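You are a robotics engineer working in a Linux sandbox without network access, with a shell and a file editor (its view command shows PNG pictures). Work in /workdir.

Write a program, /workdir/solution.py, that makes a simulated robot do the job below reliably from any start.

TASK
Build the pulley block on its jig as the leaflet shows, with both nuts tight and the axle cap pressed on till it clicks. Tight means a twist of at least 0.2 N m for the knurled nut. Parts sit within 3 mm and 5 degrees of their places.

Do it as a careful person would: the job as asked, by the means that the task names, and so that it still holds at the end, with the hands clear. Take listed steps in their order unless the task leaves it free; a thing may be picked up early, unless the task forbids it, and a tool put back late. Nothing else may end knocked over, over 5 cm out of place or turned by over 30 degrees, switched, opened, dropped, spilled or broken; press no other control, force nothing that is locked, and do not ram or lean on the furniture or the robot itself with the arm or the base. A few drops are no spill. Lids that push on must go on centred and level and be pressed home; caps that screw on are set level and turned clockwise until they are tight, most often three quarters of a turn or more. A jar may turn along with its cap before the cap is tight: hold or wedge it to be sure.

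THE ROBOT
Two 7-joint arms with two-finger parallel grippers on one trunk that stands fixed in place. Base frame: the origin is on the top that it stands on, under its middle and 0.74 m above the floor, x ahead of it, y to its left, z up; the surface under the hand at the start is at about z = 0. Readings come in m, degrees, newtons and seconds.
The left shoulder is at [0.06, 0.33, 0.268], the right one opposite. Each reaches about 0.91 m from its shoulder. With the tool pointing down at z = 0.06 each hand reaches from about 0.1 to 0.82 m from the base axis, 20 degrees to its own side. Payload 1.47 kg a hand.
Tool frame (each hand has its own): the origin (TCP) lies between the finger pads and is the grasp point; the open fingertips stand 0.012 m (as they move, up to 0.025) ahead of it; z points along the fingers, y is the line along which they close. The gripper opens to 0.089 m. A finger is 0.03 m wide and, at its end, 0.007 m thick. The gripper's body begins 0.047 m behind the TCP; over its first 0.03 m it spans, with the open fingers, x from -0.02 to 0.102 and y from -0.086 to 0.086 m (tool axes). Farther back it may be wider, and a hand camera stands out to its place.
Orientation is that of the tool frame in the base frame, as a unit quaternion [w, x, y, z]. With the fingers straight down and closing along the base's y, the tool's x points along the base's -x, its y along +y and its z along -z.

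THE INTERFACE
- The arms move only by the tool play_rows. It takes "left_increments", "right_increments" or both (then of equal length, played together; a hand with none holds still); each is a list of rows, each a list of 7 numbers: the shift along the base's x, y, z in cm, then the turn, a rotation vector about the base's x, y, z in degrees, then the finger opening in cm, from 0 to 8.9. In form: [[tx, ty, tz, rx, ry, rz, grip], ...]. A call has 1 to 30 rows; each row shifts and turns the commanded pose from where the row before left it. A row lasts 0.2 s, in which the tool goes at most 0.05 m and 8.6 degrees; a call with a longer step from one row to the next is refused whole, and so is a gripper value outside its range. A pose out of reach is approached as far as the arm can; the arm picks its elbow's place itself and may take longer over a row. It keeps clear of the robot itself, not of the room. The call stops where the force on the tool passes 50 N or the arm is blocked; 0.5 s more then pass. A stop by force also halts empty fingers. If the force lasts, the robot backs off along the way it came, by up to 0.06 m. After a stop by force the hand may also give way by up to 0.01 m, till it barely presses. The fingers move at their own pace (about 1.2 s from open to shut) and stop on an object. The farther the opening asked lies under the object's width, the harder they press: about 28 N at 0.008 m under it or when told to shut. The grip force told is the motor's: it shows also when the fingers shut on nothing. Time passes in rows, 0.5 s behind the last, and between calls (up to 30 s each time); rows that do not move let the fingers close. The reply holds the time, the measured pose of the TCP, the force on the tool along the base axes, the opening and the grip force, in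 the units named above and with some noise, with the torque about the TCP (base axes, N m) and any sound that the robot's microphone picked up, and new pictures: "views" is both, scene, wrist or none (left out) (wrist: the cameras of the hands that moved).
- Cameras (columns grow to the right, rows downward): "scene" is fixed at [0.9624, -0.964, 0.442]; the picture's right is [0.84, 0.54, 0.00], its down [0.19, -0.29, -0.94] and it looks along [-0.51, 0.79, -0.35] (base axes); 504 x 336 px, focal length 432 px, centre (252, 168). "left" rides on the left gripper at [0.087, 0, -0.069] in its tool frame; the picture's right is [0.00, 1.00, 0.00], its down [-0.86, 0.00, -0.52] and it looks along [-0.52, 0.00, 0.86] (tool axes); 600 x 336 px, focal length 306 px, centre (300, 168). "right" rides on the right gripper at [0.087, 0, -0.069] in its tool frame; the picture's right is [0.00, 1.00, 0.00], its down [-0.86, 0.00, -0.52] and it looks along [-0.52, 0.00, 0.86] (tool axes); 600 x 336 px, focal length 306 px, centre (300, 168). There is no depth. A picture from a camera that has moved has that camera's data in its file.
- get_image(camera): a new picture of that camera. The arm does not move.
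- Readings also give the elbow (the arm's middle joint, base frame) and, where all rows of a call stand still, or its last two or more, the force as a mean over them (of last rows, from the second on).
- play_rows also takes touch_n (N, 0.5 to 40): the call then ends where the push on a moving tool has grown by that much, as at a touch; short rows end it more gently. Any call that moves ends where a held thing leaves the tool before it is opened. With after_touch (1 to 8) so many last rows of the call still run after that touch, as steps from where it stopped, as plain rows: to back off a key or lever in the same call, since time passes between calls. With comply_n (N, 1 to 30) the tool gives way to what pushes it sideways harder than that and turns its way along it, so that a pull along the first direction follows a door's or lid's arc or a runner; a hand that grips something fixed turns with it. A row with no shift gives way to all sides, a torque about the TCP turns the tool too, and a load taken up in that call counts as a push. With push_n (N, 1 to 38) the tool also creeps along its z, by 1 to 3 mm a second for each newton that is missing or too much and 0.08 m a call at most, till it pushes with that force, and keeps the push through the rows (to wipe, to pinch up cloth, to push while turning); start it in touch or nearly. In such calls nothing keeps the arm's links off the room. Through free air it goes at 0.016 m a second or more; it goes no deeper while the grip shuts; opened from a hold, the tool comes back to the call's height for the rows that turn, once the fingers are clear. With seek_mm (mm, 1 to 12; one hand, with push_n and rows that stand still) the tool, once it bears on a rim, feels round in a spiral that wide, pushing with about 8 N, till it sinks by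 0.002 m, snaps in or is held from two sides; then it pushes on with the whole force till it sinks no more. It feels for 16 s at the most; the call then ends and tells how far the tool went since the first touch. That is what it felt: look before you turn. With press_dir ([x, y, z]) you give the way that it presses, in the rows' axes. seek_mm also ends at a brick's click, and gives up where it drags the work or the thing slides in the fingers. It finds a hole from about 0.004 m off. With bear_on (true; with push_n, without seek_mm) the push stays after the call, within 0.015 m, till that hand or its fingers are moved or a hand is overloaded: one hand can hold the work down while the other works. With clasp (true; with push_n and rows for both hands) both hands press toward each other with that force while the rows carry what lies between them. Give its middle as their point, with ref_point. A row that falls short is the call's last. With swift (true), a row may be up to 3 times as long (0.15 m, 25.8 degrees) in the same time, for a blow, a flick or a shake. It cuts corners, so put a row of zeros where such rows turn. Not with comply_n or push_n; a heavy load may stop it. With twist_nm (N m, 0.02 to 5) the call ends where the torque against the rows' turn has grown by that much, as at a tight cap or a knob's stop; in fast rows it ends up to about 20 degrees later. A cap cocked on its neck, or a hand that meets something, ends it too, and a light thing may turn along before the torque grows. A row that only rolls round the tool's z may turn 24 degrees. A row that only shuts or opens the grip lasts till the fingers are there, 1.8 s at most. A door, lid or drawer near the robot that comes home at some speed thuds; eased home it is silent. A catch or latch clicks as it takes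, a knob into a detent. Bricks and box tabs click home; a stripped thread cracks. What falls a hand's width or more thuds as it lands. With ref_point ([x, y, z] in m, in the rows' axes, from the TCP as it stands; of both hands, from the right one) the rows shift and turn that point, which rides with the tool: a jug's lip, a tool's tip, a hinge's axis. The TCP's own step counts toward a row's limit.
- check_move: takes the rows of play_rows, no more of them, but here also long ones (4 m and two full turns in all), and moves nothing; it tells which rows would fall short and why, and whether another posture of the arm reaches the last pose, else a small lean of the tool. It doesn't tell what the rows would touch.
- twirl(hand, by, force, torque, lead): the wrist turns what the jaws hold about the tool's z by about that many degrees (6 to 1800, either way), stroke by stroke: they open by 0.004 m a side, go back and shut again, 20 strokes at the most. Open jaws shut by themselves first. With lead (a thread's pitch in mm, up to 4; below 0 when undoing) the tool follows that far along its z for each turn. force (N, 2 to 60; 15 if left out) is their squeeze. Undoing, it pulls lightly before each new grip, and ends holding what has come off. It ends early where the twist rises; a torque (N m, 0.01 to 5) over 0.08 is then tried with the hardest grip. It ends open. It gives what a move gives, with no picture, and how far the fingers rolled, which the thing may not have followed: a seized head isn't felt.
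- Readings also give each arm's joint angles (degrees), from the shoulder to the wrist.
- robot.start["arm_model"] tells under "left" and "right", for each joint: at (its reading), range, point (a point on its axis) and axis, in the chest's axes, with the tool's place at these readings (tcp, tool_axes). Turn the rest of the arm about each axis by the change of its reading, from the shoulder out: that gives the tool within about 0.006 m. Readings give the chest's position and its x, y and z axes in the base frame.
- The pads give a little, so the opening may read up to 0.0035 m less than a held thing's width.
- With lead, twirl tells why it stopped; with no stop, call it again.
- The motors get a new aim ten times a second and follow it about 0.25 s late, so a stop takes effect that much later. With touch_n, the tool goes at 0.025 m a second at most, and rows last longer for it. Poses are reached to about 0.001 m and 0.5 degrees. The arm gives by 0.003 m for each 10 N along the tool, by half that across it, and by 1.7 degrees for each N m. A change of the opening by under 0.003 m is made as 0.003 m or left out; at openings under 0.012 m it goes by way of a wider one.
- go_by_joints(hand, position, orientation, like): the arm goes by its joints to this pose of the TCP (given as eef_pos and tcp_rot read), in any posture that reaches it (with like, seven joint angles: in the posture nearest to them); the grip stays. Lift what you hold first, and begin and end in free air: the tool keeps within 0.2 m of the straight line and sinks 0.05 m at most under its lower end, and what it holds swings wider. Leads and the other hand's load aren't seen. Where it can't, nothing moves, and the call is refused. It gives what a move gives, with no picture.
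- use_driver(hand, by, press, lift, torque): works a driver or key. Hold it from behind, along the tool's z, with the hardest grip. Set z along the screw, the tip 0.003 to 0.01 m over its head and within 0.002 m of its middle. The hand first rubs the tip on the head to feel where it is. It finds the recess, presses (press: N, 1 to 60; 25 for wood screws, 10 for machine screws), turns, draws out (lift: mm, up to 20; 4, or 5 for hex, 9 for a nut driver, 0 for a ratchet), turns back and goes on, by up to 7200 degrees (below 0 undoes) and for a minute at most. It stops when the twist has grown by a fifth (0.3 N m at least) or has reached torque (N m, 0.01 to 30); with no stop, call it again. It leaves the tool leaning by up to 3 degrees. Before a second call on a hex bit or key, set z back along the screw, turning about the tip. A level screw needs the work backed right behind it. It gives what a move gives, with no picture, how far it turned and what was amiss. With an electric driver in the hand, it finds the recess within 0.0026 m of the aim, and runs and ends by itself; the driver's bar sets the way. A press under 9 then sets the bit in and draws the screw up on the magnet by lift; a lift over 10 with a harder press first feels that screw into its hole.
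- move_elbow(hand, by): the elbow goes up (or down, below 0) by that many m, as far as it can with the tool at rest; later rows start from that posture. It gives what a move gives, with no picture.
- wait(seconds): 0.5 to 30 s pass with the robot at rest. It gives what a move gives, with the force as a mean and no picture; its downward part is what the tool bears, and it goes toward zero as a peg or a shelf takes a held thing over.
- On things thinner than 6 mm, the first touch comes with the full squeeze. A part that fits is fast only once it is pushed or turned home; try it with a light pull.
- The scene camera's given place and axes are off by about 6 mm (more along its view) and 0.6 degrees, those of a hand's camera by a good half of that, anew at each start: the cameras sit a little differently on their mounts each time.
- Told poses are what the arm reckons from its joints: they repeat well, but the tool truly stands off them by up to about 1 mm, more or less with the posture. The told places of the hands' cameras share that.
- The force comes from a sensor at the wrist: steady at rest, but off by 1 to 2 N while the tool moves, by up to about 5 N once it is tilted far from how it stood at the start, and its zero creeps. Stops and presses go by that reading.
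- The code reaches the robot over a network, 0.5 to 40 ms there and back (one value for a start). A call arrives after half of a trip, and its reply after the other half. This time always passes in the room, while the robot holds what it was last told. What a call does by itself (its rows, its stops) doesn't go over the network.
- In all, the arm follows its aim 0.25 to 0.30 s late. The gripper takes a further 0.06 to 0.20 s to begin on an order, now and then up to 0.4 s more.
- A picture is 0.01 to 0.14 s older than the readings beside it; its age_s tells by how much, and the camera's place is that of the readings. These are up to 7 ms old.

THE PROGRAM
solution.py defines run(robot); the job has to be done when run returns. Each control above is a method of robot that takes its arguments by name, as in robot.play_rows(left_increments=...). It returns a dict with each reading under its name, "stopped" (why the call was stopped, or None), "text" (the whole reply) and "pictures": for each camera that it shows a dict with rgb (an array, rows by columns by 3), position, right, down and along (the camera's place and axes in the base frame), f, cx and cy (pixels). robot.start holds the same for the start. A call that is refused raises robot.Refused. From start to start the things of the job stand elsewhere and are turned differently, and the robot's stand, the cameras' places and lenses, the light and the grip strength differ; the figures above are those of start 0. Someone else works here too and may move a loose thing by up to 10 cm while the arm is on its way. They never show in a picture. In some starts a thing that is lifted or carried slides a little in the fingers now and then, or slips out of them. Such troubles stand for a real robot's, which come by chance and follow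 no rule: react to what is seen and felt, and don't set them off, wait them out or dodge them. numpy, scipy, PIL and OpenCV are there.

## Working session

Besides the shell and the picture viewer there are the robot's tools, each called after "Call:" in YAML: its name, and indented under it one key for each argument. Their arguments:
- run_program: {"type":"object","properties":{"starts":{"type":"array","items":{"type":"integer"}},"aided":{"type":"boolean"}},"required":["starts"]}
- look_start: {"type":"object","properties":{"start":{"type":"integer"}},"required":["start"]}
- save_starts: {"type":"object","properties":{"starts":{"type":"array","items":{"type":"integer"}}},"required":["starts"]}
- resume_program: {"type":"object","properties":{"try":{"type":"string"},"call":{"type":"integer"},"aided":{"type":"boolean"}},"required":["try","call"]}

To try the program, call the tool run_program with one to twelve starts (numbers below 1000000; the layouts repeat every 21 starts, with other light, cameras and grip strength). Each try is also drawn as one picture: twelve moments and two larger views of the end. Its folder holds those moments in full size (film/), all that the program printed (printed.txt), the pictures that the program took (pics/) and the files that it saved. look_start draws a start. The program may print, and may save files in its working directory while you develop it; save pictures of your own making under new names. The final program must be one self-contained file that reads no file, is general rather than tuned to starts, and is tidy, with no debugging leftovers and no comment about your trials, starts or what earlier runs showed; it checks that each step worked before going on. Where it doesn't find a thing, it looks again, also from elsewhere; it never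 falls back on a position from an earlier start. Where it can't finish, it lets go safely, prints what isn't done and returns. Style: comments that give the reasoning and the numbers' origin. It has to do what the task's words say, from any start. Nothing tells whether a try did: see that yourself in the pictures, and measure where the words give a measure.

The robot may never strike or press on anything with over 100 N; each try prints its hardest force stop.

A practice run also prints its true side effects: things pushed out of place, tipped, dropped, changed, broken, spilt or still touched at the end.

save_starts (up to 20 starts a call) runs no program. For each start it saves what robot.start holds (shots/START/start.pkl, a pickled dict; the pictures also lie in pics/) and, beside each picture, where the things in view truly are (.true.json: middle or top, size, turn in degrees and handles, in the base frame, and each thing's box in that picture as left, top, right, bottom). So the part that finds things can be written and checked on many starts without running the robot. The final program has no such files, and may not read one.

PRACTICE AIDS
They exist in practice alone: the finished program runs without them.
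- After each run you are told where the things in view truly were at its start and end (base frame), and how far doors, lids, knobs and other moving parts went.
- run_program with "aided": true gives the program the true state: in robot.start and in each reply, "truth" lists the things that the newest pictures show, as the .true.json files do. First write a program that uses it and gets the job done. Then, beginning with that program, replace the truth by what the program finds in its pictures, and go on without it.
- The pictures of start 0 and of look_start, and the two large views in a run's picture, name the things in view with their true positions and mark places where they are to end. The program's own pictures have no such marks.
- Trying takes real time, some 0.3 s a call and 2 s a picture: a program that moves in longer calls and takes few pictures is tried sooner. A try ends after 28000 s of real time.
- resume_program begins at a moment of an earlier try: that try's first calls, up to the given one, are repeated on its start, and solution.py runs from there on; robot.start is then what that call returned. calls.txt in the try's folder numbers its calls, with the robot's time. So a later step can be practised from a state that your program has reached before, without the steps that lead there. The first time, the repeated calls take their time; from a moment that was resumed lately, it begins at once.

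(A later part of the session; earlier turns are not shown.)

View /workdir/view/a.png

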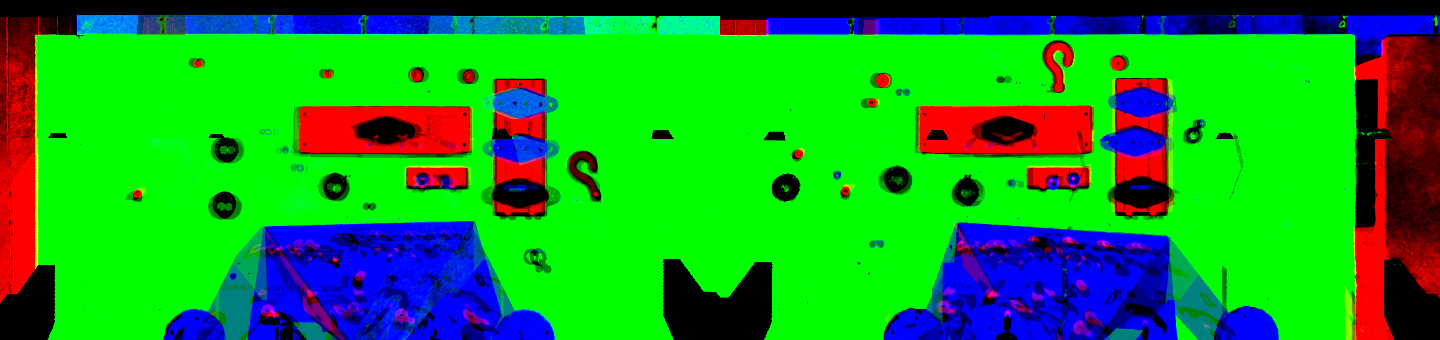

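```bash
cd /workdir && ls . src dev runs && cat src/a_head.py src/b_arm.py
```

```text
.:
dev
pics
runs
shots
solution.py
src
start0
view

dev:
ba0.py
base0.py
c1.py
c2.py
c3.py
cal.pkl
cal0.pkl
ef.py
exp11.py
exp14.py
exp15.py
exp9.py
exp_common.py
fk.py
lay.py
mont.py
sum8.py
t.py
u.py
v.py

runs:
003_start0
004_start0
005_start0
006_start0
007_start0
007_start21
008_start0
008_start21
008_start42
008_start63
009_start5
010_start5
011_start5
012_start5
013_start5
014_start84
015_start22
015_start28
015_start30
015_start32
015_start35
015_start40

src:
a_head.py
b_arm.py
c_shapes.py
d_view.py
e_find.py
"""Builds the three-sheave pulley block on its jig, in the order of the leaflet.

Lengths are in m and angles in degrees unless a name or a factor MM says otherwise.
"""
from dataclasses import dataclass, field, replace
from itertools import product

import cv2
import numpy as np
from scipy.optimize import least_squares
from scipy.spatial.transform import Rotation

MM = 0.001
X, Y, Z = np.eye(3)


class Trouble(Exception):
    """A step has not worked."""


def unit(v):
    return v / np.maximum(np.linalg.norm(v, axis=-1, keepdims=True), 1e-12)


def turn(vector):
    """Rotation matrix of a rotation vector."""
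    return cv2.Rodrigues(np.radians(vector))[0]


def turn_between(start, end):
    """Rotation vector, in the base's axes, that takes one attitude to another."""
    return Rotation.from_matrix(end @ start.T).as_rotvec(degrees=True)


def angle(a, b, about):
    return np.degrees(np.arctan2(np.cross(a, b) @ about, a @ b))


def heading(v):
    return np.degrees(np.arctan2(v[1], v[0]))


def wrap(degrees):
    return (degrees + 180) % 360 - 180


def apart(a, b):
    """Distance as seen from above."""
    return np.hypot(a[0] - b[0], a[1] - b[1])


@dataclass(eq=False)
class Pose:
    """A frame: its origin p and its axes, the columns of R."""
    p: np.ndarray
    R: np.ndarray

    def __call__(self, points):
        return np.asarray(points) @ self.R.T + self.p

    def __matmul__(self, other):
        return Pose(self(other.p), self.R @ other.R)

    def inverse(self):
        return Pose(-self.p @ self.R, self.R.T)

    def shifted(self, by):
        return Pose(self.p + by, self.R)

    def at_height(self, z):
        return Pose(np.array([self.p[0], self.p[1], z]), self.R)

    def nudged(self, six):
        """Shifted (mm) and turned (degrees) along its own axes: the unknowns of a fit."""
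        return self @ Pose(np.asarray(six[:3]) * MM, turn(six[3:6]))

    @property
    def tilt(self):
        return np.degrees(np.arccos(np.clip(self.R[2, 2], -1, 1)))


# ---------------------------------------------------------------- the arms

SIDES = {"left": 1, "right": -1}
# From robot.start["arm_model"]: the two long links, the angle between each and its roll
# axis, and the TCP's offset from the wrist joint across and along the tool.
UPPER_ARM, UPPER_SKEW, FOREARM, FOREARM_SKEW = 0.2977, 10.16, 0.3513, 12.76
WRIST_ACROSS, WRIST_ALONG = 0.076, 0.247
# An elbow at x = -0.10 touches the wall behind the robot.
ELBOW_MIN_X = -0.045
WIDEST = 0.089


def attitude(yaw, pitch=0.0):
    """Fingers down, the camera's side (tool x) toward yaw; a pitch above 0 raises that side."""
    return turn(Z * yaw) @ np.diag([1.0, -1.0, -1.0]) @ turn(Y * pitch)


def tip_reach(opening):
    """How far the fingertips stand ahead of the TCP; felt against the bench at each opening."""
    return MM * np.interp(opening / MM, [0, 14, 24, 34, 52, 58, 70, 89],
                          [24.1, 25.0, 25.1, 24.6, 22.4, 21.3, 18.6, 12.3])


def shoulder(side):
    return np.array([0.06, 0.33 * SIDES[side], 0.268])


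def posture(side, pose):
    """Joint angles for this pose with the elbow straight above the line from shoulder to
    wrist, where it is clear of the leaflet; None if that is near a limit or the wall."""
    sign, along = SIDES[side], pose.R[:, 2]
    flange = pose.p - shoulder(side) - WRIST_ALONG * along
    across = unit(np.cross(along, np.cross(Z, flange)))
    for _ in range(1 if along[2] < -0.9999 else 6):
        wrist = flange - WRIST_ACROSS * across
        span = np.linalg.norm(wrist)
        if not 0.14 < span < 0.64:
            return None
        out = unit(wrist * [1, 1, 0])
        hinge = np.cross(Z, out)
        slope = angle(Z, wrist, hinge)
        upper = slope - np.degrees(np.arccos((UPPER_ARM**2 + span**2 - FOREARM**2) / (2 * UPPER_ARM * span)))
        lower = slope + np.degrees(np.arccos((FOREARM**2 + span**2 - UPPER_ARM**2) / (2 * FOREARM * span)))
        forearm = turn(hinge * (lower + FOREARM_SKEW)) @ Z
        wrist_hinge = unit(np.cross(forearm, along))
        across = np.cross(along, wrist_hinge)
    joints = [-sign * heading(out), upper - UPPER_SKEW, 0.0, lower + FOREARM_SKEW - upper + UPPER_SKEW,
              -sign * angle(hinge, wrist_hinge, forearm), angle(forearm, along, wrist_hinge),
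              -sign * angle(across, pose.R[:, 0], along)]
    elbow_x = shoulder(side)[0] + UPPER_ARM * np.sin(np.radians(upper)) * out[0]
    fits = (elbow_x > ELBOW_MIN_X and abs(joints[0]) < 80 and joints[3] < 177 and joints[5] < 150
            and abs(joints[4]) < min(110, 3 * (joints[5] - 12)) and abs(joints[6]) < 168)
    return [float(j) for j in joints] if fits else None


class Arm:
    """One arm: its moves in absolute poses, and its latest readings."""

    def __init__(self, robot, side):
        self.robot, self.side = robot, side
        self.read(robot.start)
        self.aim, self.opening = self.pose, WIDEST

    def read(self, reply):
        w, x, y, z = reply[self.side + "_tcp_rot"]
        self.pose = Pose(np.array(reply[self.side + "_eef_pos"], float), Rotation.from_quat([x, y, z, w]).as_matrix())
        self.width = reply[self.side + "_grip_width"]
        self.force = np.array(reply[self.side + "_force"], float)
        self.reply, self.stopped = reply, reply.get("stopped")
        if self.stopped:
            self.aim = self.pose

    def fly(self, pose):
        """A long move. It goes by the joints, since over long rows the elbow sinks sideways."""
        like = posture(self.side, pose)
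        if like is None:
            raise Trouble("a pose is out of reach")
        x, y, z, w = Rotation.from_matrix(pose.R).as_quat().tolist()
        reply = self.robot.go_by_joints(hand=self.side, position=pose.p.tolist(), orientation=[w, x, y, z], like=like)
        self.aim = pose
        self.read(reply)

    def move(self, pose=None, opening=None, step=0.03, hold=0, **options):
        """A straight move of at most step a row, then hold still rows. True if nothing stopped it."""
        pose = pose or self.aim
        self.opening = self.opening if opening is None else float(np.clip(opening, 0, WIDEST))
        shift, spin = pose.p - self.aim.p, turn_between(self.aim.R, pose.R)
        count = int(np.ceil(max(np.linalg.norm(shift) / step, np.linalg.norm(spin) / 7, 0.5) - 1e-6))
        rows = [[*(shift * 100 / count).tolist(), *(spin / count).tolist(), self.opening * 100]] * count
        rows += [[0.0] * 6 + [self.opening * 100]] * hold
        self.aim = pose
        for first in range(0, len(rows), 30):
            self.read(self.robot.play_rows(**{self.side + "_increments": rows[first:first + 30]}, **options))
            if self.stopped:
                return False
        return True
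```

```bash
cd /workdir && cat src/c_shapes.py src/d_view.py src/e_find.py
```

```text
# ---------------------------------------------------------------- the things
# Sizes were measured in the hand cameras' pictures and with the jaws. Outlines are given in mm.

def arc(x, y, radius, first=0, last=360, count=28):
    angles = np.radians(first + (last - first) * (np.arange(count) + 0.5) / count)
    return np.c_[x + radius * np.cos(angles), y + radius * np.sin(angles)]


def line(start, end, count):
    return np.array(start) + np.outer((np.arange(count) + 0.5) / count, np.subtract(end, start))


def rim(curve, z, up, hole=False):
    """The edge between a level face and its wall; the curve runs counter-clockwise.
    A row: point, tangent, the face's normal, the wall's normal, and 0 for a hole."""
    tangent = np.c_[unit(np.gradient(curve, axis=0, edge_order=2)), np.zeros(len(curve))]
    face = np.tile(Z * up, (len(curve), 1))
    wall = np.cross(tangent, Z) * (-1 if hole else 1)
    return np.c_[curve * MM, np.full(len(curve), z * MM), tangent, face, wall, np.full(len(curve), not hole)]


def slab(curves, bottom, top):
    return [rim(curve, z, up) for curve in curves for z, up in ((bottom, -1), (top, 1))]


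def rod(path, radius, half_height=None):
    """A round or oval bar along a path. A row: point, tangent, half axes along x, y and z."""
    path = np.c_[path, np.zeros(len(path))][:, :3]
    half = np.tile([radius, radius, half_height or radius], (len(path), 1))
    return np.c_[path * MM, unit(np.gradient(path, axis=0, edge_order=2)), half * MM]


def post(x, y, radius, bottom, top, count=7):
    return rod(line((x, y, bottom), (x, y, top), count), radius)


def top_edges(x, y, half_x, half_y, top):
    corners = np.array([[1, 1], [-1, 1], [-1, -1], [1, -1], [1, 1]]) * [half_x, half_y] + [x, y]
    return [rim(line(a, b, 3 + int(np.abs(a - b).max() / 8)), top, 1) for a, b in zip(corners, corners[1:])]


class Shape:
    """The edges and round walls of a thing, from which its outline in any view follows."""

    def __init__(self, rims, rods=()):
        self.rims = np.vstack(rims)
        self.rods = np.vstack(rods) if rods else np.zeros((0, 9))

    def outline(self, eye):
        """Points, tangents and outward directions of what is seen from eye, in the own frame.
        An edge between two visible faces is left out: on shiny metal it hardly shows."""
        point, tangent, face, wall, outer = np.hsplit(self.rims, [3, 6, 9, 12])
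        sight = unit(eye - point)
        face_seen, wall_seen = (face * sight).sum(1), (wall * sight).sum(1)
        keep = np.where(outer[:, 0], (face_seen > 0) != (wall_seen > 0), face_seen > 0.3)
        middle, along, half = np.hsplit(self.rods, [3, 6])
        normal = unit(np.cross(along, eye - middle))
        offset = half * unit(half * normal)
        sideways = np.tile(np.abs((along * unit(eye - middle)).sum(1)) < 0.93, 2)
        return (np.vstack([point[keep], np.vstack([middle + offset, middle - offset])[sideways]]),
                np.vstack([tangent[keep], np.vstack([along, along])[sideways]]),
                np.vstack([(wall + face * outer)[keep], np.vstack([normal, -normal])[sideways]]))


@dataclass(eq=False)
class Kind:
    """A kind of part. Its frame lies at half its height, z along its bore, x along its length."""
    name: str
    colour: str
    height: float
    shape: Shape
    discs: list                 # (x, y, radius) in mm, which together cover it as seen from above
    bore: tuple = (0, 0, 0)     # where the hole is that goes on the pin
    two_faced: bool = True      # either face may be up

    @property
    def round(self):
        return len(self.discs) == 1

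    @property
    def radius(self):
        return MM * max(np.hypot(x, y) + r for x, y, r in self.discs)


def ring(name, colour, radius, bore, height, walled=True):
    half = height / 2
    rims = slab([arc(0, 0, radius)], -half, half) + [rim(arc(0, 0, bore, count=14), up * half, up, True) for up in (1, -1)]
    rods = [post(0, 0, radius, -half, half, 5)] if walled else []
    return Kind(name, colour, height * MM, Shape(rims, rods), [(0, 0, radius)])


PITCH = 0.048                       # from the axle to each stud
AXLE_TOP, STUD_TOP, CHEEK_TOP = 0.096, 0.104, 0.028


def plate_outline():
    """The hull of a circle of 29 mm in the middle and one of 14 mm at each end."""
    slant = np.degrees(np.arccos((29 - 14.1) / 47.6))
    normal = np.array([np.cos(np.radians(slant)), np.sin(np.radians(slant))])
    flank = line([47.6, 0] + 14.1 * normal, 29 * normal, 10)
    half = [arc(47.6, 0, 14.1, -slant, slant, 10), flank, arc(0, 0, 29, slant, 180 - slant, 4), flank[::-1] * [-1, 1]]
    return half + [-curve for curve in half]


def plate(name, colour, height, two_faced):
    holes = [rim(arc(x, 0, 4.4, count=12), up * height / 2, up, True) for x in (-48, 0, 48) for up in (1, -1)]
    discs = [(x, 0, 29 - abs(x) * 14.9 / 47.6) for x in np.linspace(-47.6, 47.6, 13)]
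    return Kind(name, colour, height * MM, Shape(slab(plate_outline(), -height / 2, height / 2) + holes), discs,
                two_faced=two_faced)


def forging(name, colour, boss_x, path, radius, two_faced):
    """A bent bar, 16 mm high, with a boss of 18 mm that goes on a stud."""
    free = (50, 310) if boss_x < 0 else (-130, 130)
    rims = slab([arc(boss_x, 0, 9, *free, 24)], -8, 8) + [rim(arc(boss_x, 0, 4.3, count=16), 8 * up, up, True) for up in (1, -1)]
    discs = [(boss_x, 0, 9)] + [(x, y, radius) for x, y in path]
    return Kind(name, colour, 0.016, Shape(rims, [rod(path, radius, 8), post(boss_x, 0, 9, -8, 8, 3)]), discs,
                (boss_x * MM, 0, 0), two_faced)


BUSH = ring("bush", "bronze", 7.9, 4.1, 16)
SPACER = ring("spacer", "steel", 6.8, 4.4, 16)
SHEAVE = ring("sheave", "dark", 25.9, 8.9, 14.5, walled=False)
WASHER = ring("washer", "steel", 12, 4.3, 1.6, walled=False)
DIVIDER = plate("divider", "white", 3, True)
CHEEK = plate("outer cheek", "red", 4, False)
EYE = forging("rope eye", "dark", 17.5, arc(-10, 0, 12.25, 30, 330, 20), 3.75, True)
HOOK = forging("hook", "yellow", -43, np.vstack([line((-33, 0), (-16, 0), 4), line((-16, 0), (7, 16), 6),
                                                 arc(20, 0, 20.75, 128, -122, 20)]), 7.8, False)
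# The nut is a knurled disc on a short collar; the cap is closed and bevelled at its top.
NUT = Kind("nut", "yellow", 0.014, Shape(slab([arc(0, 0, 13.6)], -3, 7) + [
    rim(arc(0, 0, 4.1, count=14), 7 * up, up, True) for up in (1, -1)] + [rim(arc(0, 0, 8, count=20), -7, -1)],
    [post(0, 0, 13.6, -3, 7, 3)]), [(0, 0, 13.6)], two_faced=False)
CAP = Kind("cap", "dark", 0.015, Shape(slab([arc(0, 0, 8.8)], -7.5, 4) + [
    rim(arc(0, 0, 7), 7.5, 1), rim(arc(0, 0, 4.1, count=14), -7.5, -1, True)],
    [post(0, 0, 8.8, -7.5, 4, 4)]), [(0, 0, 8.9)], two_faced=False)
KINDS = (BUSH, SPACER, SHEAVE, WASHER, DIVIDER, CHEEK, EYE, HOOK, NUT, CAP)

# The fixtures have their frames on the bench, x along their length. A box: x, y, half sizes, top.
JIG_BOXES = [(0, 0, 165, 45, 24), (-110, 0, 35, 33, 47), (110, 0, 35, 33, 47)]
PLATE_RACK_BOXES = [(0, 0, 135, 50, 8), (0, -24, 135, 5, 18), (0, 24, 135, 5, 18)]
WASHER_RACK_BOXES = [(0, 0, 59, 20, 5), (-30, 0, 5, 20, 15), (30, 0, 5, 20, 15)]
PINS = [(-48, STUD_TOP / MM), (0, AXLE_TOP / MM), (48, STUD_TOP / MM)]
STUDDED_CHEEK = Shape(slab(plate_outline(), 24, 28) + [rim(arc(x, 0, 3, count=20), top, 1) for x, top in PINS],
                      [post(x, 0, 4, 34, top - 3, 14) for x, top in PINS])


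@dataclass(eq=False)
class Part:
    kind: Kind
    pose: Pose
    score: float = 0.0
    failures: int = 0


# ---------------------------------------------------------------- pictures

# The hand camera in the tool frame, as told. The true one is fitted at each start.
MOUNT = Pose(np.array([0.0866, 0, -0.069]), turn(Y * -31.13) @ turn(Z * 90))
BENCH_COLOUR = np.float32([0.83, 1.0, 0.885]) * 120    # the bench's green where the leaflet is white
CELL = 0.002
GRID_X, GRID_Y = np.meshgrid(np.arange(0.06, 0.74, CELL), np.arange(-0.72, 0.72, CELL), indexing="ij")


def ramp(value, zero, one):
    return np.clip((value - zero) / (one - zero), 0, 1)


def sample(image, uv, how=cv2.INTER_LINEAR):
    uv = uv.astype(np.float32)
    flat = uv.ndim == 2
    values = cv2.remap(image, uv[None] if flat else uv, None, how)
    return values[0] if flat else values


def colour_maps(rgb):
    """How well each pixel fits each material, from 0 to 1. The warm ones are told apart by
    hue, which a reflection of the lamps does not change."""
    red, green, blue = cv2.split(cv2.GaussianBlur(rgb, (0, 0), 0.7) + 6)
    most = np.maximum(np.maximum(red, green), blue)
    warmth = (red - blue) / most
    hue = (green - blue) / np.maximum(red - blue, 1)        # 0 is red, 1 is yellow
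    greenness = (green - 0.5 * red - 0.5 * blue) / most
    grey = ramp(greenness, 0.085, 0.045) * ramp(warmth, 0.22, 0.12)
    warm = ramp(warmth, 0.2, 0.35)
    return {
        "bench": ramp(greenness, 0.03, 0.06) * ramp(warmth, 0.12, 0.06),
        "red": warm * ramp(hue, 0.3, 0.2),
        "wood": warm * ramp(hue, 0.3, 0.4) * ramp(hue, 0.8, 0.7),
        "bronze": warm * ramp(hue, 0.2, 0.3) * ramp(hue, 0.68, 0.56),
        "yellow": warm * ramp(hue, 0.58, 0.68),
        "white": grey * ramp(green, 90, 120),
        "steel": grey * ramp(green, 45, 85),
        "dark": np.maximum(grey * ramp(green, 150, 110), ramp(most, 50, 35)),
    }


class View:
    """A hand camera's picture, balanced on the bench's colour, with the camera's place."""

    def __init__(self, reply, side, lens):
        picture = reply["pictures"][side]
        axes = Rotation.from_matrix(np.c_[picture["right"], picture["down"], picture["along"]]).as_matrix()
        self.tool = Pose(np.array(reply[side + "_eef_pos"], float), axes @ MOUNT.R.T)
        self.told_f, self.centre = picture["f"], np.array([picture["cx"], picture["cy"]]) - 0.5
        self.width = reply[side + "_grip_width"]
        rgb = np.asarray(picture["rgb"], np.float32)
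        pixels = rgb[::4, ::4].reshape(-1, 3)
        bench = pixels[(pixels[:, 1] > 0.53 * (pixels[:, 0] + pixels[:, 2])) & (pixels[:, 1] > np.maximum(pixels[:, 0], 40))]
        if len(bench) > 0.08 * len(pixels):
            lens.gains = BENCH_COLOUR / np.median(bench, axis=0)
        self.rgb = rgb * lens.gains
        self.maps = colour_maps(self.rgb)
        self.lab = cv2.GaussianBlur(cv2.cvtColor(self.rgb / 300, cv2.COLOR_RGB2Lab) * np.float32([1, 1.5, 1.5]), (0, 0), 0.6)
        # Each pixel's edge direction as (cos 2a, sin 2a), shorter where the edge is faint.
        du, dv = cv2.Sobel(self.lab, -1, 1, 0) / 8, cv2.Sobel(self.lab, -1, 0, 1) / 8
        uu, vv, uv = (du * du).sum(2), (dv * dv).sum(2), (du * dv).sum(2)
        self.grain = np.dstack([uu - vv, 2 * uv]) / (uu + vv + 6)[..., None]
        self.correct(lens.errors)
        self.mask_fingers()

    def correct(self, errors):
        """Apply the mount's errors: shift (mm), turn (degrees), focal length (percent)."""
        self.camera = (self.tool @ MOUNT).nudged(errors)
        self.f = self.told_f * (1 + errors[6] / 100)

    def mask_fingers(self):
        mask = np.zeros(self.rgb.shape[:2], np.uint8)
        mask[2:-2, 2:-2] = 1
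        tip, inner = tip_reach(self.width), self.width / 2
        for sign, (back, thick, wide) in product((1, -1), FINGER_STEPS):
            corners = list(product((-wide, wide), (sign * inner, sign * (inner + thick + MM)), (tip - back + MM, -0.03)))
            cv2.fillConvexPoly(mask, cv2.convexHull(self.project(self.tool(corners)).round().astype(np.int32)), 0)
        self.clear = cv2.erode(mask, np.ones((3, 3))).astype(np.float32)

    def project(self, points):
        local = (points - self.camera.p) @ self.camera.R
        return local[..., :2] / np.maximum(local[..., 2:], 0.005) * self.f + self.centre

    def ray(self, uv):
        return unit(self.camera.R @ np.append((uv - self.centre) / self.f, 1))

    def sees(self, point):
        return sample(self.clear, self.project(point[None]))[0] > 0.5

    def from_above(self, colour, z):
        """A colour map laid on the bench's grid at height z, and which cells are in view."""
        uv = self.project(np.dstack([GRID_X, GRID_Y, np.full_like(GRID_X, z)]))
        return sample(self.maps[colour] * self.clear, uv), sample(self.clear, uv)

    def outline(self, shape, pose):
        """A shape's outline: its points in the own frame, their pixels and outward normals."""
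        points, tangents, outward = shape.outline(pose.inverse()(self.camera.p))
        uv = self.project(pose(points))
        normals = unit(self.project(pose(points + 1e-4 * tangents)) - uv)[:, ::-1] * [1, -1]
        normals *= np.sign(((self.project(pose(points + 1e-4 * outward)) - uv) * normals).sum(1, keepdims=True))
        return points, uv, normals

    def support(self, uv, normals, colour):
        """For outline points: is there an edge of that direction, and that colour inside it?"""
        double = np.stack([normals[..., 0]**2 - normals[..., 1]**2, 2 * normals[..., 0] * normals[..., 1]], -1)
        clear = sample(self.clear, uv)
        return (sample(self.grain, uv) * double).sum(-1) * clear, sample(self.maps[colour], uv - 2.2 * normals) * clear

    def slide(self, uv, normals, colour, reach):
        """The shift within reach (pixels) at which a whole outline fits best."""
        steps = np.linspace(-reach, reach, min(2 * int(reach / 1.5) + 1, 35))
        shifts = np.array(list(product(steps, steps)))
        edge, inside = self.support(uv + shifts[:, None], normals, colour)
        outside = sample(self.maps[colour], uv + shifts[:, None] + 3 * normals)
        return shifts[(edge + 0.6 * inside - 0.4 * outside).mean(1).argmax()]

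    def nearest_edges(self, uv, normals, reach):
        """Along each normal, the offset (pixels) of the sharpest step within reach; nan if none."""
        steps = np.arange(-reach - 0.75, reach + 0.76, 0.25)
        path = uv[:, None] + steps[:, None] * normals[:, None]
        beside = (normals[:, ::-1] * [0.7, -0.7])[:, None]
        profile = sum(sample(self.lab, path + k * beside, cv2.INTER_CUBIC) for k in (-1, 0, 1)) / 3
        slope = np.linalg.norm(profile[:, 4:] - profile[:, :-4], axis=2)
        before, peak, after = slope[:, :-2], slope[:, 1:-1], slope[:, 2:]
        height = np.where((peak >= before) & (peak > after), peak, 0)
        at = np.arange(len(uv)), height.argmax(1)
        offset = steps[3:-3][at[1]] + 0.125 * (after - before)[at] / np.maximum((2 * peak - before - after)[at], 1e-6)
        return np.where((height[at] > 1.2) & (sample(self.clear, path).min(1) > 0.5), offset, np.nan)


# A finger from its tip upward: how far back each step begins, its thickness, its half width.
FINGER_STEPS = [(0, 0.007, 0.015), (0.017, 0.012, 0.015), (0.038, 0.018, 0.017)]


@dataclass
class Lens:
    """What is known about one hand's camera at this start."""
    errors: np.ndarray = field(default_factory=lambda: np.zeros(7))
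    gains: np.ndarray = field(default_factory=lambda: np.ones(3, np.float32))


def fit(views, shape, colour, place, spread, reaches):
    """Fit an outline to the edges in some views. place(x) gives the pose for the unknowns x,
    which are expected within spread of 0. Each reach (pixels) is one round: from 6 on the
    outline is slid as a whole, below that each point finds its own edge. Gives x and a score
    from 0 to 1. One more unknown takes up how much blur and shade make outlines grow."""
    free = np.flatnonzero(spread)
    x, growth = np.zeros(len(spread)), 0.0
    stiffness = np.diag(1 / np.append(np.asarray(spread, float)[free], 0.3)**2)
    for reach in reaches:
        pose, aims = place(x), []
        for view in views:
            points, uv, normals = view.outline(shape, pose)
            offset = normals @ view.slide(uv, normals, colour, reach) if reach >= 6 else view.nearest_edges(uv, normals, reach)
            ok = np.isfinite(offset)
            aims.append((view, points[ok], normals[ok], (uv * normals).sum(1)[ok] + offset[ok]))

        def misses(unknowns):
            at = place(unknowns)
            return np.concatenate([(view.project(at(points)) * normals).sum(1) - aim for view, points, normals, aim in aims])

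        miss = misses(x)
        slopes = np.array([(misses(x + 0.01 * e) - miss) / 0.01 for e in np.eye(len(x))[free]] + [np.ones(len(miss))]).T
        known, step = np.append(x[free], growth), np.zeros(len(free) + 1)
        for tolerance in np.maximum(0.35, reach * np.array([1, 0.5, 0.25, 0.2, 0.2])):
            weighted = slopes.T / (1 + ((miss + growth + slopes @ step) / tolerance)**2)
            step = -np.linalg.solve(weighted @ slopes + stiffness, weighted @ (miss + growth) + stiffness @ known)
        x[free] += step[:-1]
        growth += step[-1]
    pose, scores = place(x), []
    for view in views:
        _, uv, normals = view.outline(shape, pose)
        near = np.nan_to_num(np.exp(-0.5 * ((view.nearest_edges(uv, normals, 2) - np.clip(growth, -0.5, 0.5)) / 0.8)**2))
        edge, inside = view.support(uv, normals, colour)
        count = max(sample(view.clear, uv).sum(), 0.5 * len(uv))
        scores.append((edge.clip(0) * near).sum() / count * ramp(inside.sum() / count, -0.1, 0.5))
    return x, float(np.mean(scores))


def fit_pose(views, shape, colour, guess, spread, reaches):
    """Fit a pose; spread is for the shift (mm) and the turn (degrees) along the base's axes."""
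    def place(x):
        return Pose(guess.p + x[:3] * MM, turn(x[3:]) @ guess.R)

    x, score = fit(views, shape, colour, place, spread, reaches)
    return place(x), score


def calibrate(views, jig):
    """The camera's errors and the jig's pose together, from views of the studded cheek from
    all round. As the hand turns, the mount's error turns with it and the jig does not."""
    def place(x):
        for view in views:
            view.correct(x[3:])
        return jig.nudged([x[0], x[1], 0, 0, 0, x[2]])

    x, score = fit(views, STUDDED_CHEEK, "red", place, [20, 20, 3, 5, 5, 15, 0.5, 0.5, 0.5, 0.3], (40, 16, 8, 4, 2, 1.5, 1.5))
    return x[3:], place(x), score


# ---------------------------------------------------------------- finding things

UPRIGHT, UPSIDE_DOWN = np.eye(3), turn(X * 180)
ANY_POSE, LEVEL_POSE = [20, 20, 20, 12, 12, 12], [20, 20, 0, 0, 0, 12]


def cover(discs, points):
    """How far (mm) points of a part's frame lie outside its discs; below 0 is inside."""
    discs = np.array(discs)
    return (np.linalg.norm(points[..., None, :2] / MM - discs[:, :2], axis=-1) - discs[:, 2]).min(-1)


def patch(radius):
    steps = np.arange(-round(radius / CELL), round(radius / CELL) + 1) * CELL
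    return np.dstack([*np.meshgrid(steps, steps, indexing="ij"), np.zeros((len(steps),) * 2)])


def stencils(kind):
    """Matched filters: the part's footprint less a band round it, for each way it can lie."""
    yaws = [0] if kind.round else range(0, 360 if any(kind.bore) else 180, 15)
    filters = []
    for yaw, face in product(yaws, [UPRIGHT, UPSIDE_DOWN] if kind is HOOK else [UPRIGHT]):
        axes = turn(Z * yaw) @ face
        distance = cover(kind.discs, patch(kind.radius + 0.01) @ axes)
        inside, band = distance < 0, (distance > 4) & (distance < 10)
        filters.append((axes, np.float32(inside / inside.sum() - band / band.sum())))
    return filters


STENCILS = {kind: stencils(kind) for kind in KINDS}
USUAL_HEIGHT = {DIVIDER: 0.0195, CHEEK: 0.02, WASHER: 0.012}        # these come on racks


def blobs(view, kind, most=8):
    """Poses at which a patch has the kind's colour and size, the best first."""
    z = USUAL_HEIGHT.get(kind, kind.height / 2)
    share, seen = view.from_above(kind.colour, z)
    column, row, width, height = cv2.boundingRect(np.uint8(seen > 0.5))
    window = np.s_[row:row + height, column:column + width]
    if not width:
        return []
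    answers = np.array([cv2.filter2D(share[window], -1, stencil, borderType=cv2.BORDER_CONSTANT) for _, stencil in STENCILS[kind]])
    best, found = answers.max(0), []
    while len(found) < most and best.max() > 0.15:
        i, j = np.unravel_index(best.argmax(), best.shape)
        found.append(Pose(np.array([GRID_X[window][i, j], GRID_Y[window][i, j], z]), STENCILS[kind][answers[:, i, j].argmax()][0]))
        cv2.circle(best, (int(j), int(i)), int(np.clip(2 * kind.radius, 0.016, 0.045) / CELL), 0, -1)
    return found


def weed(parts):
    """Keep one reading of each place. A large part with a fair score explains away the small
    ones that its bosses and holes resemble."""
    kept = []
    for part in sorted(parts, key=lambda part: -part.score * (1 + (part.score > 0.3) * min(part.kind.radius, 0.03) / 0.02)):
        if all(cover(other.kind.discs, other.pose.inverse()(part.pose.p)) > 3 and apart(part.pose.p, other.pose.p) > 0.012
               for other in kept):
            kept.append(part)
    return kept


def glance(view):
    """All parts in one view, taken to lie level at their usual heights."""
    parts = []
    for kind in KINDS:
        for guess in blobs(view, kind):
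            spread = [10, 10, 8 * (kind in USUAL_HEIGHT), 0, 0, 10]
            parts.append(Part(kind, *fit_pose([view], kind.shape, kind.colour, guess, spread, (6, 3, 2))))
    return weed([part for part in parts if part.score > 0.12])
```

```bash
cd /workdir && cat dev/v.py dev/c1.py dev/c2.py dev/c3.py dev/exp_common.py dev/exp15.py
```

```text
import glob,pickle,sys,time,os
_src=''.join(open(f).read() for f in sorted(glob.glob('/workdir/src/*.py')))
open('/tmp/all.py','w').write(_src);sys.path.insert(0,'/tmp')
from all import *
from u import grid,crop,files
np.set_printoptions(precision=3,suppress=True,linewidth=170)
RUNS={'009':.05,'014':-.05,'015_start22':.05,'015_start28':-.05,'015_start32':0,'015_start35':.15,'015_start40':.05,'015_start30':-.05,'008_start0':-.05,'008_start21':-.05,'008_start42':-.05,'008_start63':-.05}
CAL=pickle.load(open('/workdir/dev/cal.pkl','rb')) if os.path.exists('/workdir/dev/cal.pkl') else {}
def view(f,run=None):
    L=pickle.load(open(f,'rb'));s=list(L['pictures'])[0];ln=Lens()
    if run and (run,s) in CAL: ln.errors=CAL[run,s]
    v=View(L,s,ln);v.truth=L.get('truth',[]);v.side=s;v.name=f.split('/')[-1][:-4];v.reply=L;return v
def draw(v,shape,pose,size=200,txt='',gamma=1):
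    _,uv,n=v.outline(shape,pose);c=(uv.min(0)+uv.max(0))/2;s=size/(np.ptp(uv,axis=0).max()*1.15+12)
    I=cv2.warpAffine((255*(v.rgb[:,:,::-1].clip(0,255)/255)**gamma).astype(np.uint8),np.array([[s,0,size/2-s*c[0]],[0,s,size/2-s*c[1]]]),(size,size),flags=cv2.INTER_CUBIC)
    for p,k in zip((uv-c)*s+size/2,sample(v.clear,uv)): cv2.circle(I,tuple(p.round().astype(int).tolist()),1,(255,0,0) if k>.5 else (0,0,255),-1)
    cv2.putText(I,txt,(2,12),0,.4,(0,255,255),1);return I
from v import *
rng=np.random.default_rng(1);C={};ims=[]
for run,jy in RUNS.items():
  for s in SIDES:
    V=[view(f) for f in files(run,'cal_'+s)]
    if len(V)<4: continue
    o=[]
    for sub in (V,V[:2]+V[3:]):
        t=time.time();e,J,sc=calibrate(sub,Pose(np.array([.48,jy,0])+np.r_[rng.uniform(-.012,.012,2),0],turn(Z*(90+rng.uniform(-3,3)))))
        o.append((e,J,sc))
    e,J,sc=o[0];C[run,s]=e
    print(run,s,e.round(2),((J.p-[.48,jy,0])*1e3)[:2].round(2),round(heading(J.R[:,0]),2),round(sc,2),'| 4:',(o[1][0]-e)[:3].round(1),((o[1][1].p-J.p)*1e3)[:2].round(2),round(time.time()-t,1))
    if len(ims)<5:
        for v in V: v.correct(e);v.mask_fingers();ims.append(draw(v,STUDDED_CHEEK,J,380))
pickle.dump(C,open('cal.pkl','wb'));cv2.imwrite('../view/a.png',grid(ims,5))
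from v import *
NAME={'bronze bush':BUSH,'steel spacer':SPACER,'iron sheave':SHEAVE,'flat washer':WASHER,'divider plate':DIVIDER,'outer cheek':CHEEK,'rope eye':EYE,'load hook':HOOK,'knurled nut':NUT,'axle cap':CAP}
def paint(v,P):
    I=v.rgb[:,:,::-1].clip(0,255).astype(np.uint8).copy()
    for p in P:
        u=v.project(p.pose.p).astype(int);cv2.circle(I,tuple(u.tolist()),2,(255,0,255),-1);cv2.putText(I,f'{p.kind.name[:2]}{int(p.score*100)}',(int(u[0])+8,int(u[1])-4),0,.42,(0,255,255) if p.score>.3 else (255,0,0),1)
    return I
if __name__=='__main__':
  ims=[]
  for run in sys.argv[1:]:
    for f in [files(run,'survey')[i] for i in(0,1,2,3,4,5)]:
        v=view(f,run);t=time.time();P=glance(v);ims.append(paint(v,P))
    print(time.time()-t)
  cv2.imwrite('../view/a.png',grid(ims,3))
from v import *
ims=[]
for run in('015_start28','015_start35'):
    V=[view(f,run) for f in files(run,'survey')]
    def mos(c,z):
        a=np.array([v.from_above(c,z) for v in V]).sum(0);return a[0]/np.maximum(a[1],.5)
    ims.append(np.dstack([mos('white',0),mos('bench',0),mos('wood',.012)])[::-1,::-1]*255)
# leaflet corners by triangulation
run='009';V=[view(f,run) for f in files(run,'survey')]
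def tri(*o):
    A=0;b=0
    for i,uv in o:
        r=V[i].ray(np.array(uv,float));M=np.eye(3)-np.outer(r,r);A=A+M;b=b+M@V[i].camera.p
    return np.linalg.solve(A,b)
def bp(i,uv,z=0):
    r=V[i].ray(np.array(uv,float));return V[i].camera.p+r*(z-V[i].camera.p[2])/r[2]
print('foot L',tri((1,(249,97)),(5,(62,97)),(2,(479,96))),'foot R',tri((1,(562,81)),(5,(364,81))),'top L',tri((1,(255,317)),(5,(59,317))),'top R',tri((1,(584,314)),(5,(376,315))))
print('back L',bp(2,(437,171)),'back R',bp(6,(180,162)))
for run in RUNS:
  if run[:3]=='008':continue
  V=[view(f,run) for f in files(run,'survey')]
  m=np.uint8(mos('bench',0)<.3);o=[]
  for y in(-.15,0,.15):
    j=int((y+.72)/CELL);i=int((.2-.06)/CELL)
    while m[i,j-2:j+3].mean()>.5:i+=1
    o.append(round(.06+i*CELL,3))
  print(run,o)
cv2.imwrite('../view/a.png',np.hstack(ims))

import pickle
N=[0]
def P3(x,y,z,yaw,pitch=0): return Pose(np.array([x,y,z],float),attitude(yaw,pitch))
def shot(a,name):
    a.move(views='wrist',hold=1);pickle.dump(a.reply,open(f'{N[0]:03d}_{name}.pkl','wb'));N[0]+=1
    for t in a.reply['truth']:
        if 'centre' in t and 'box' in t or 'centre' in t: SEEN.append(t)
SEEN=[]
def tr(name,near,now=None):
    T=[t for t in (now.reply['truth'] if now else SEEN[::-1]) if name in t['name'] and 'centre' in t and 'rack' not in t['name']]
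    return min(T,key=lambda t:round(apart(t['centre'],near),2)) if T else None
def st(a,tag):
    print(tag,'t',a.reply['time_s'],(a.pose.p*1000).round(1),'F',a.force,'w',a.width,a.reply[a.side+'_grip_force'],(a.stopped or '')[-60:][:45],a.reply.get('heard',''),a.reply.get('hardest press of base, trunk or arm so far',''))
def tt(t): print('    T',t and (t['name'],t['centre'],t['yaw'],t['tilt']))
def park(a): a.fly(P3(.36,.5*SIDES[a.side],.2,0))
def survey(a):
    s=SIDES[a.side]
    for x,y,z,pt in((.39,.13,.24,0),(.52,.13,.24,25),(.52,.45,.24,25),(.39,.45,.24,0)):
        a.fly(P3(x,y*s,z,0,pt));shot(a,'survey_'+a.side)
def cal(a,J):
    for yaw,off,z in((90,(-.01,.05),.15),(90,(-.03,-.05),.2),(0,(0,0),.15),(-90,(-.01,.05),.15),(-90,(-.03,-.05),.2)):
        R=attitude(yaw);a.fly(Pose(J+Z*z-R@[*off,0],R));shot(a,'cal_'+a.side)
def begin(robot):
    L,R=Arm(robot,'left'),Arm(robot,'right')
    park(R);survey(L);survey(R)
    oc=tr('divider',(.5,-.3))['centre'];jy=min((-.05,0,.05,.1,.15),key=lambda y:abs(y-.27-oc[1]));J=np.array([.48,jy,0])
    print('jig',J,sorted(set(t['name'] for t in SEEN)))
    cal(L,J);park(L);cal(R,J)
    return L,R,J
def hover(a,G):
    for k in range(30):
        H=G.at_height(.16).shifted(unit((G.p-shoulder(a.side))*[1,1,0])*.01*k)
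        if posture(a.side,H): return H
def looks(a,G,name,op):
    a.fly(hover(a,G))
    for dx in(-.05,0):
        Q=G.shifted(G.R@[dx,0,0]*[1,1,0]+Z*.055)
        if posture(a.side,Q): a.move(Q,op);shot(a,name+'_look')
def run(robot):
    L,R,J=begin(robot);rng=np.random.default_rng(int(robot.start['left_eef_pos'][0]*1e4))
    for k in(-1,1): looks(R,P3(.383,J[1]-.105+.03*k,.04,0 if k>0 else -90),'washer',.05)
    for n in('outer','divider','eye','hook'):
        t=tr(n,(.6,-.3))
        for yaw in(t['yaw'],t['yaw']+180,0):
            G=P3(*t['centre'][:2],t['centre'][2]+.02,yaw)
            if hover(R,G): looks(R,G,n,.06);break
        R.move(hover(R,R.aim))
    park(R);done=[]
    for n in('bush','spacer','spacer','bush','spacer'):
        T=[t for t in SEEN[:300] if n in t['name'] and t['centre'][1]>J[1]+.2 and posture('left',P3(*t['centre'][:2],.16,0)) and all(apart(t['centre'],d)>.01 for d in done)]
        if not T: continue
        c=T[0]['centre'];done.append(c);G=P3(c[0],c[1],.03,0);looks(L,G,n,.03);L.move(G);L.move(opening=0);shot(L,n+'_shut');L.move(G.at_height(.15));shot(L,n+'_up')
        L.move(L.aim.shifted(-Y*.03*(len(done)%2)),.03,step=.03);L.move(hold=5,opening=.089);shot(L,n+'_dropped');t=tr(n,np.array(c)-Y*.02,L);print(n,c[:2],t['centre'],t['tilt'])
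        G=P3(*t['centre'][:2],.03,0)
        if hover(L,G):looks(L,G,n+'_fell',.05);L.move(hover(L,G))
```

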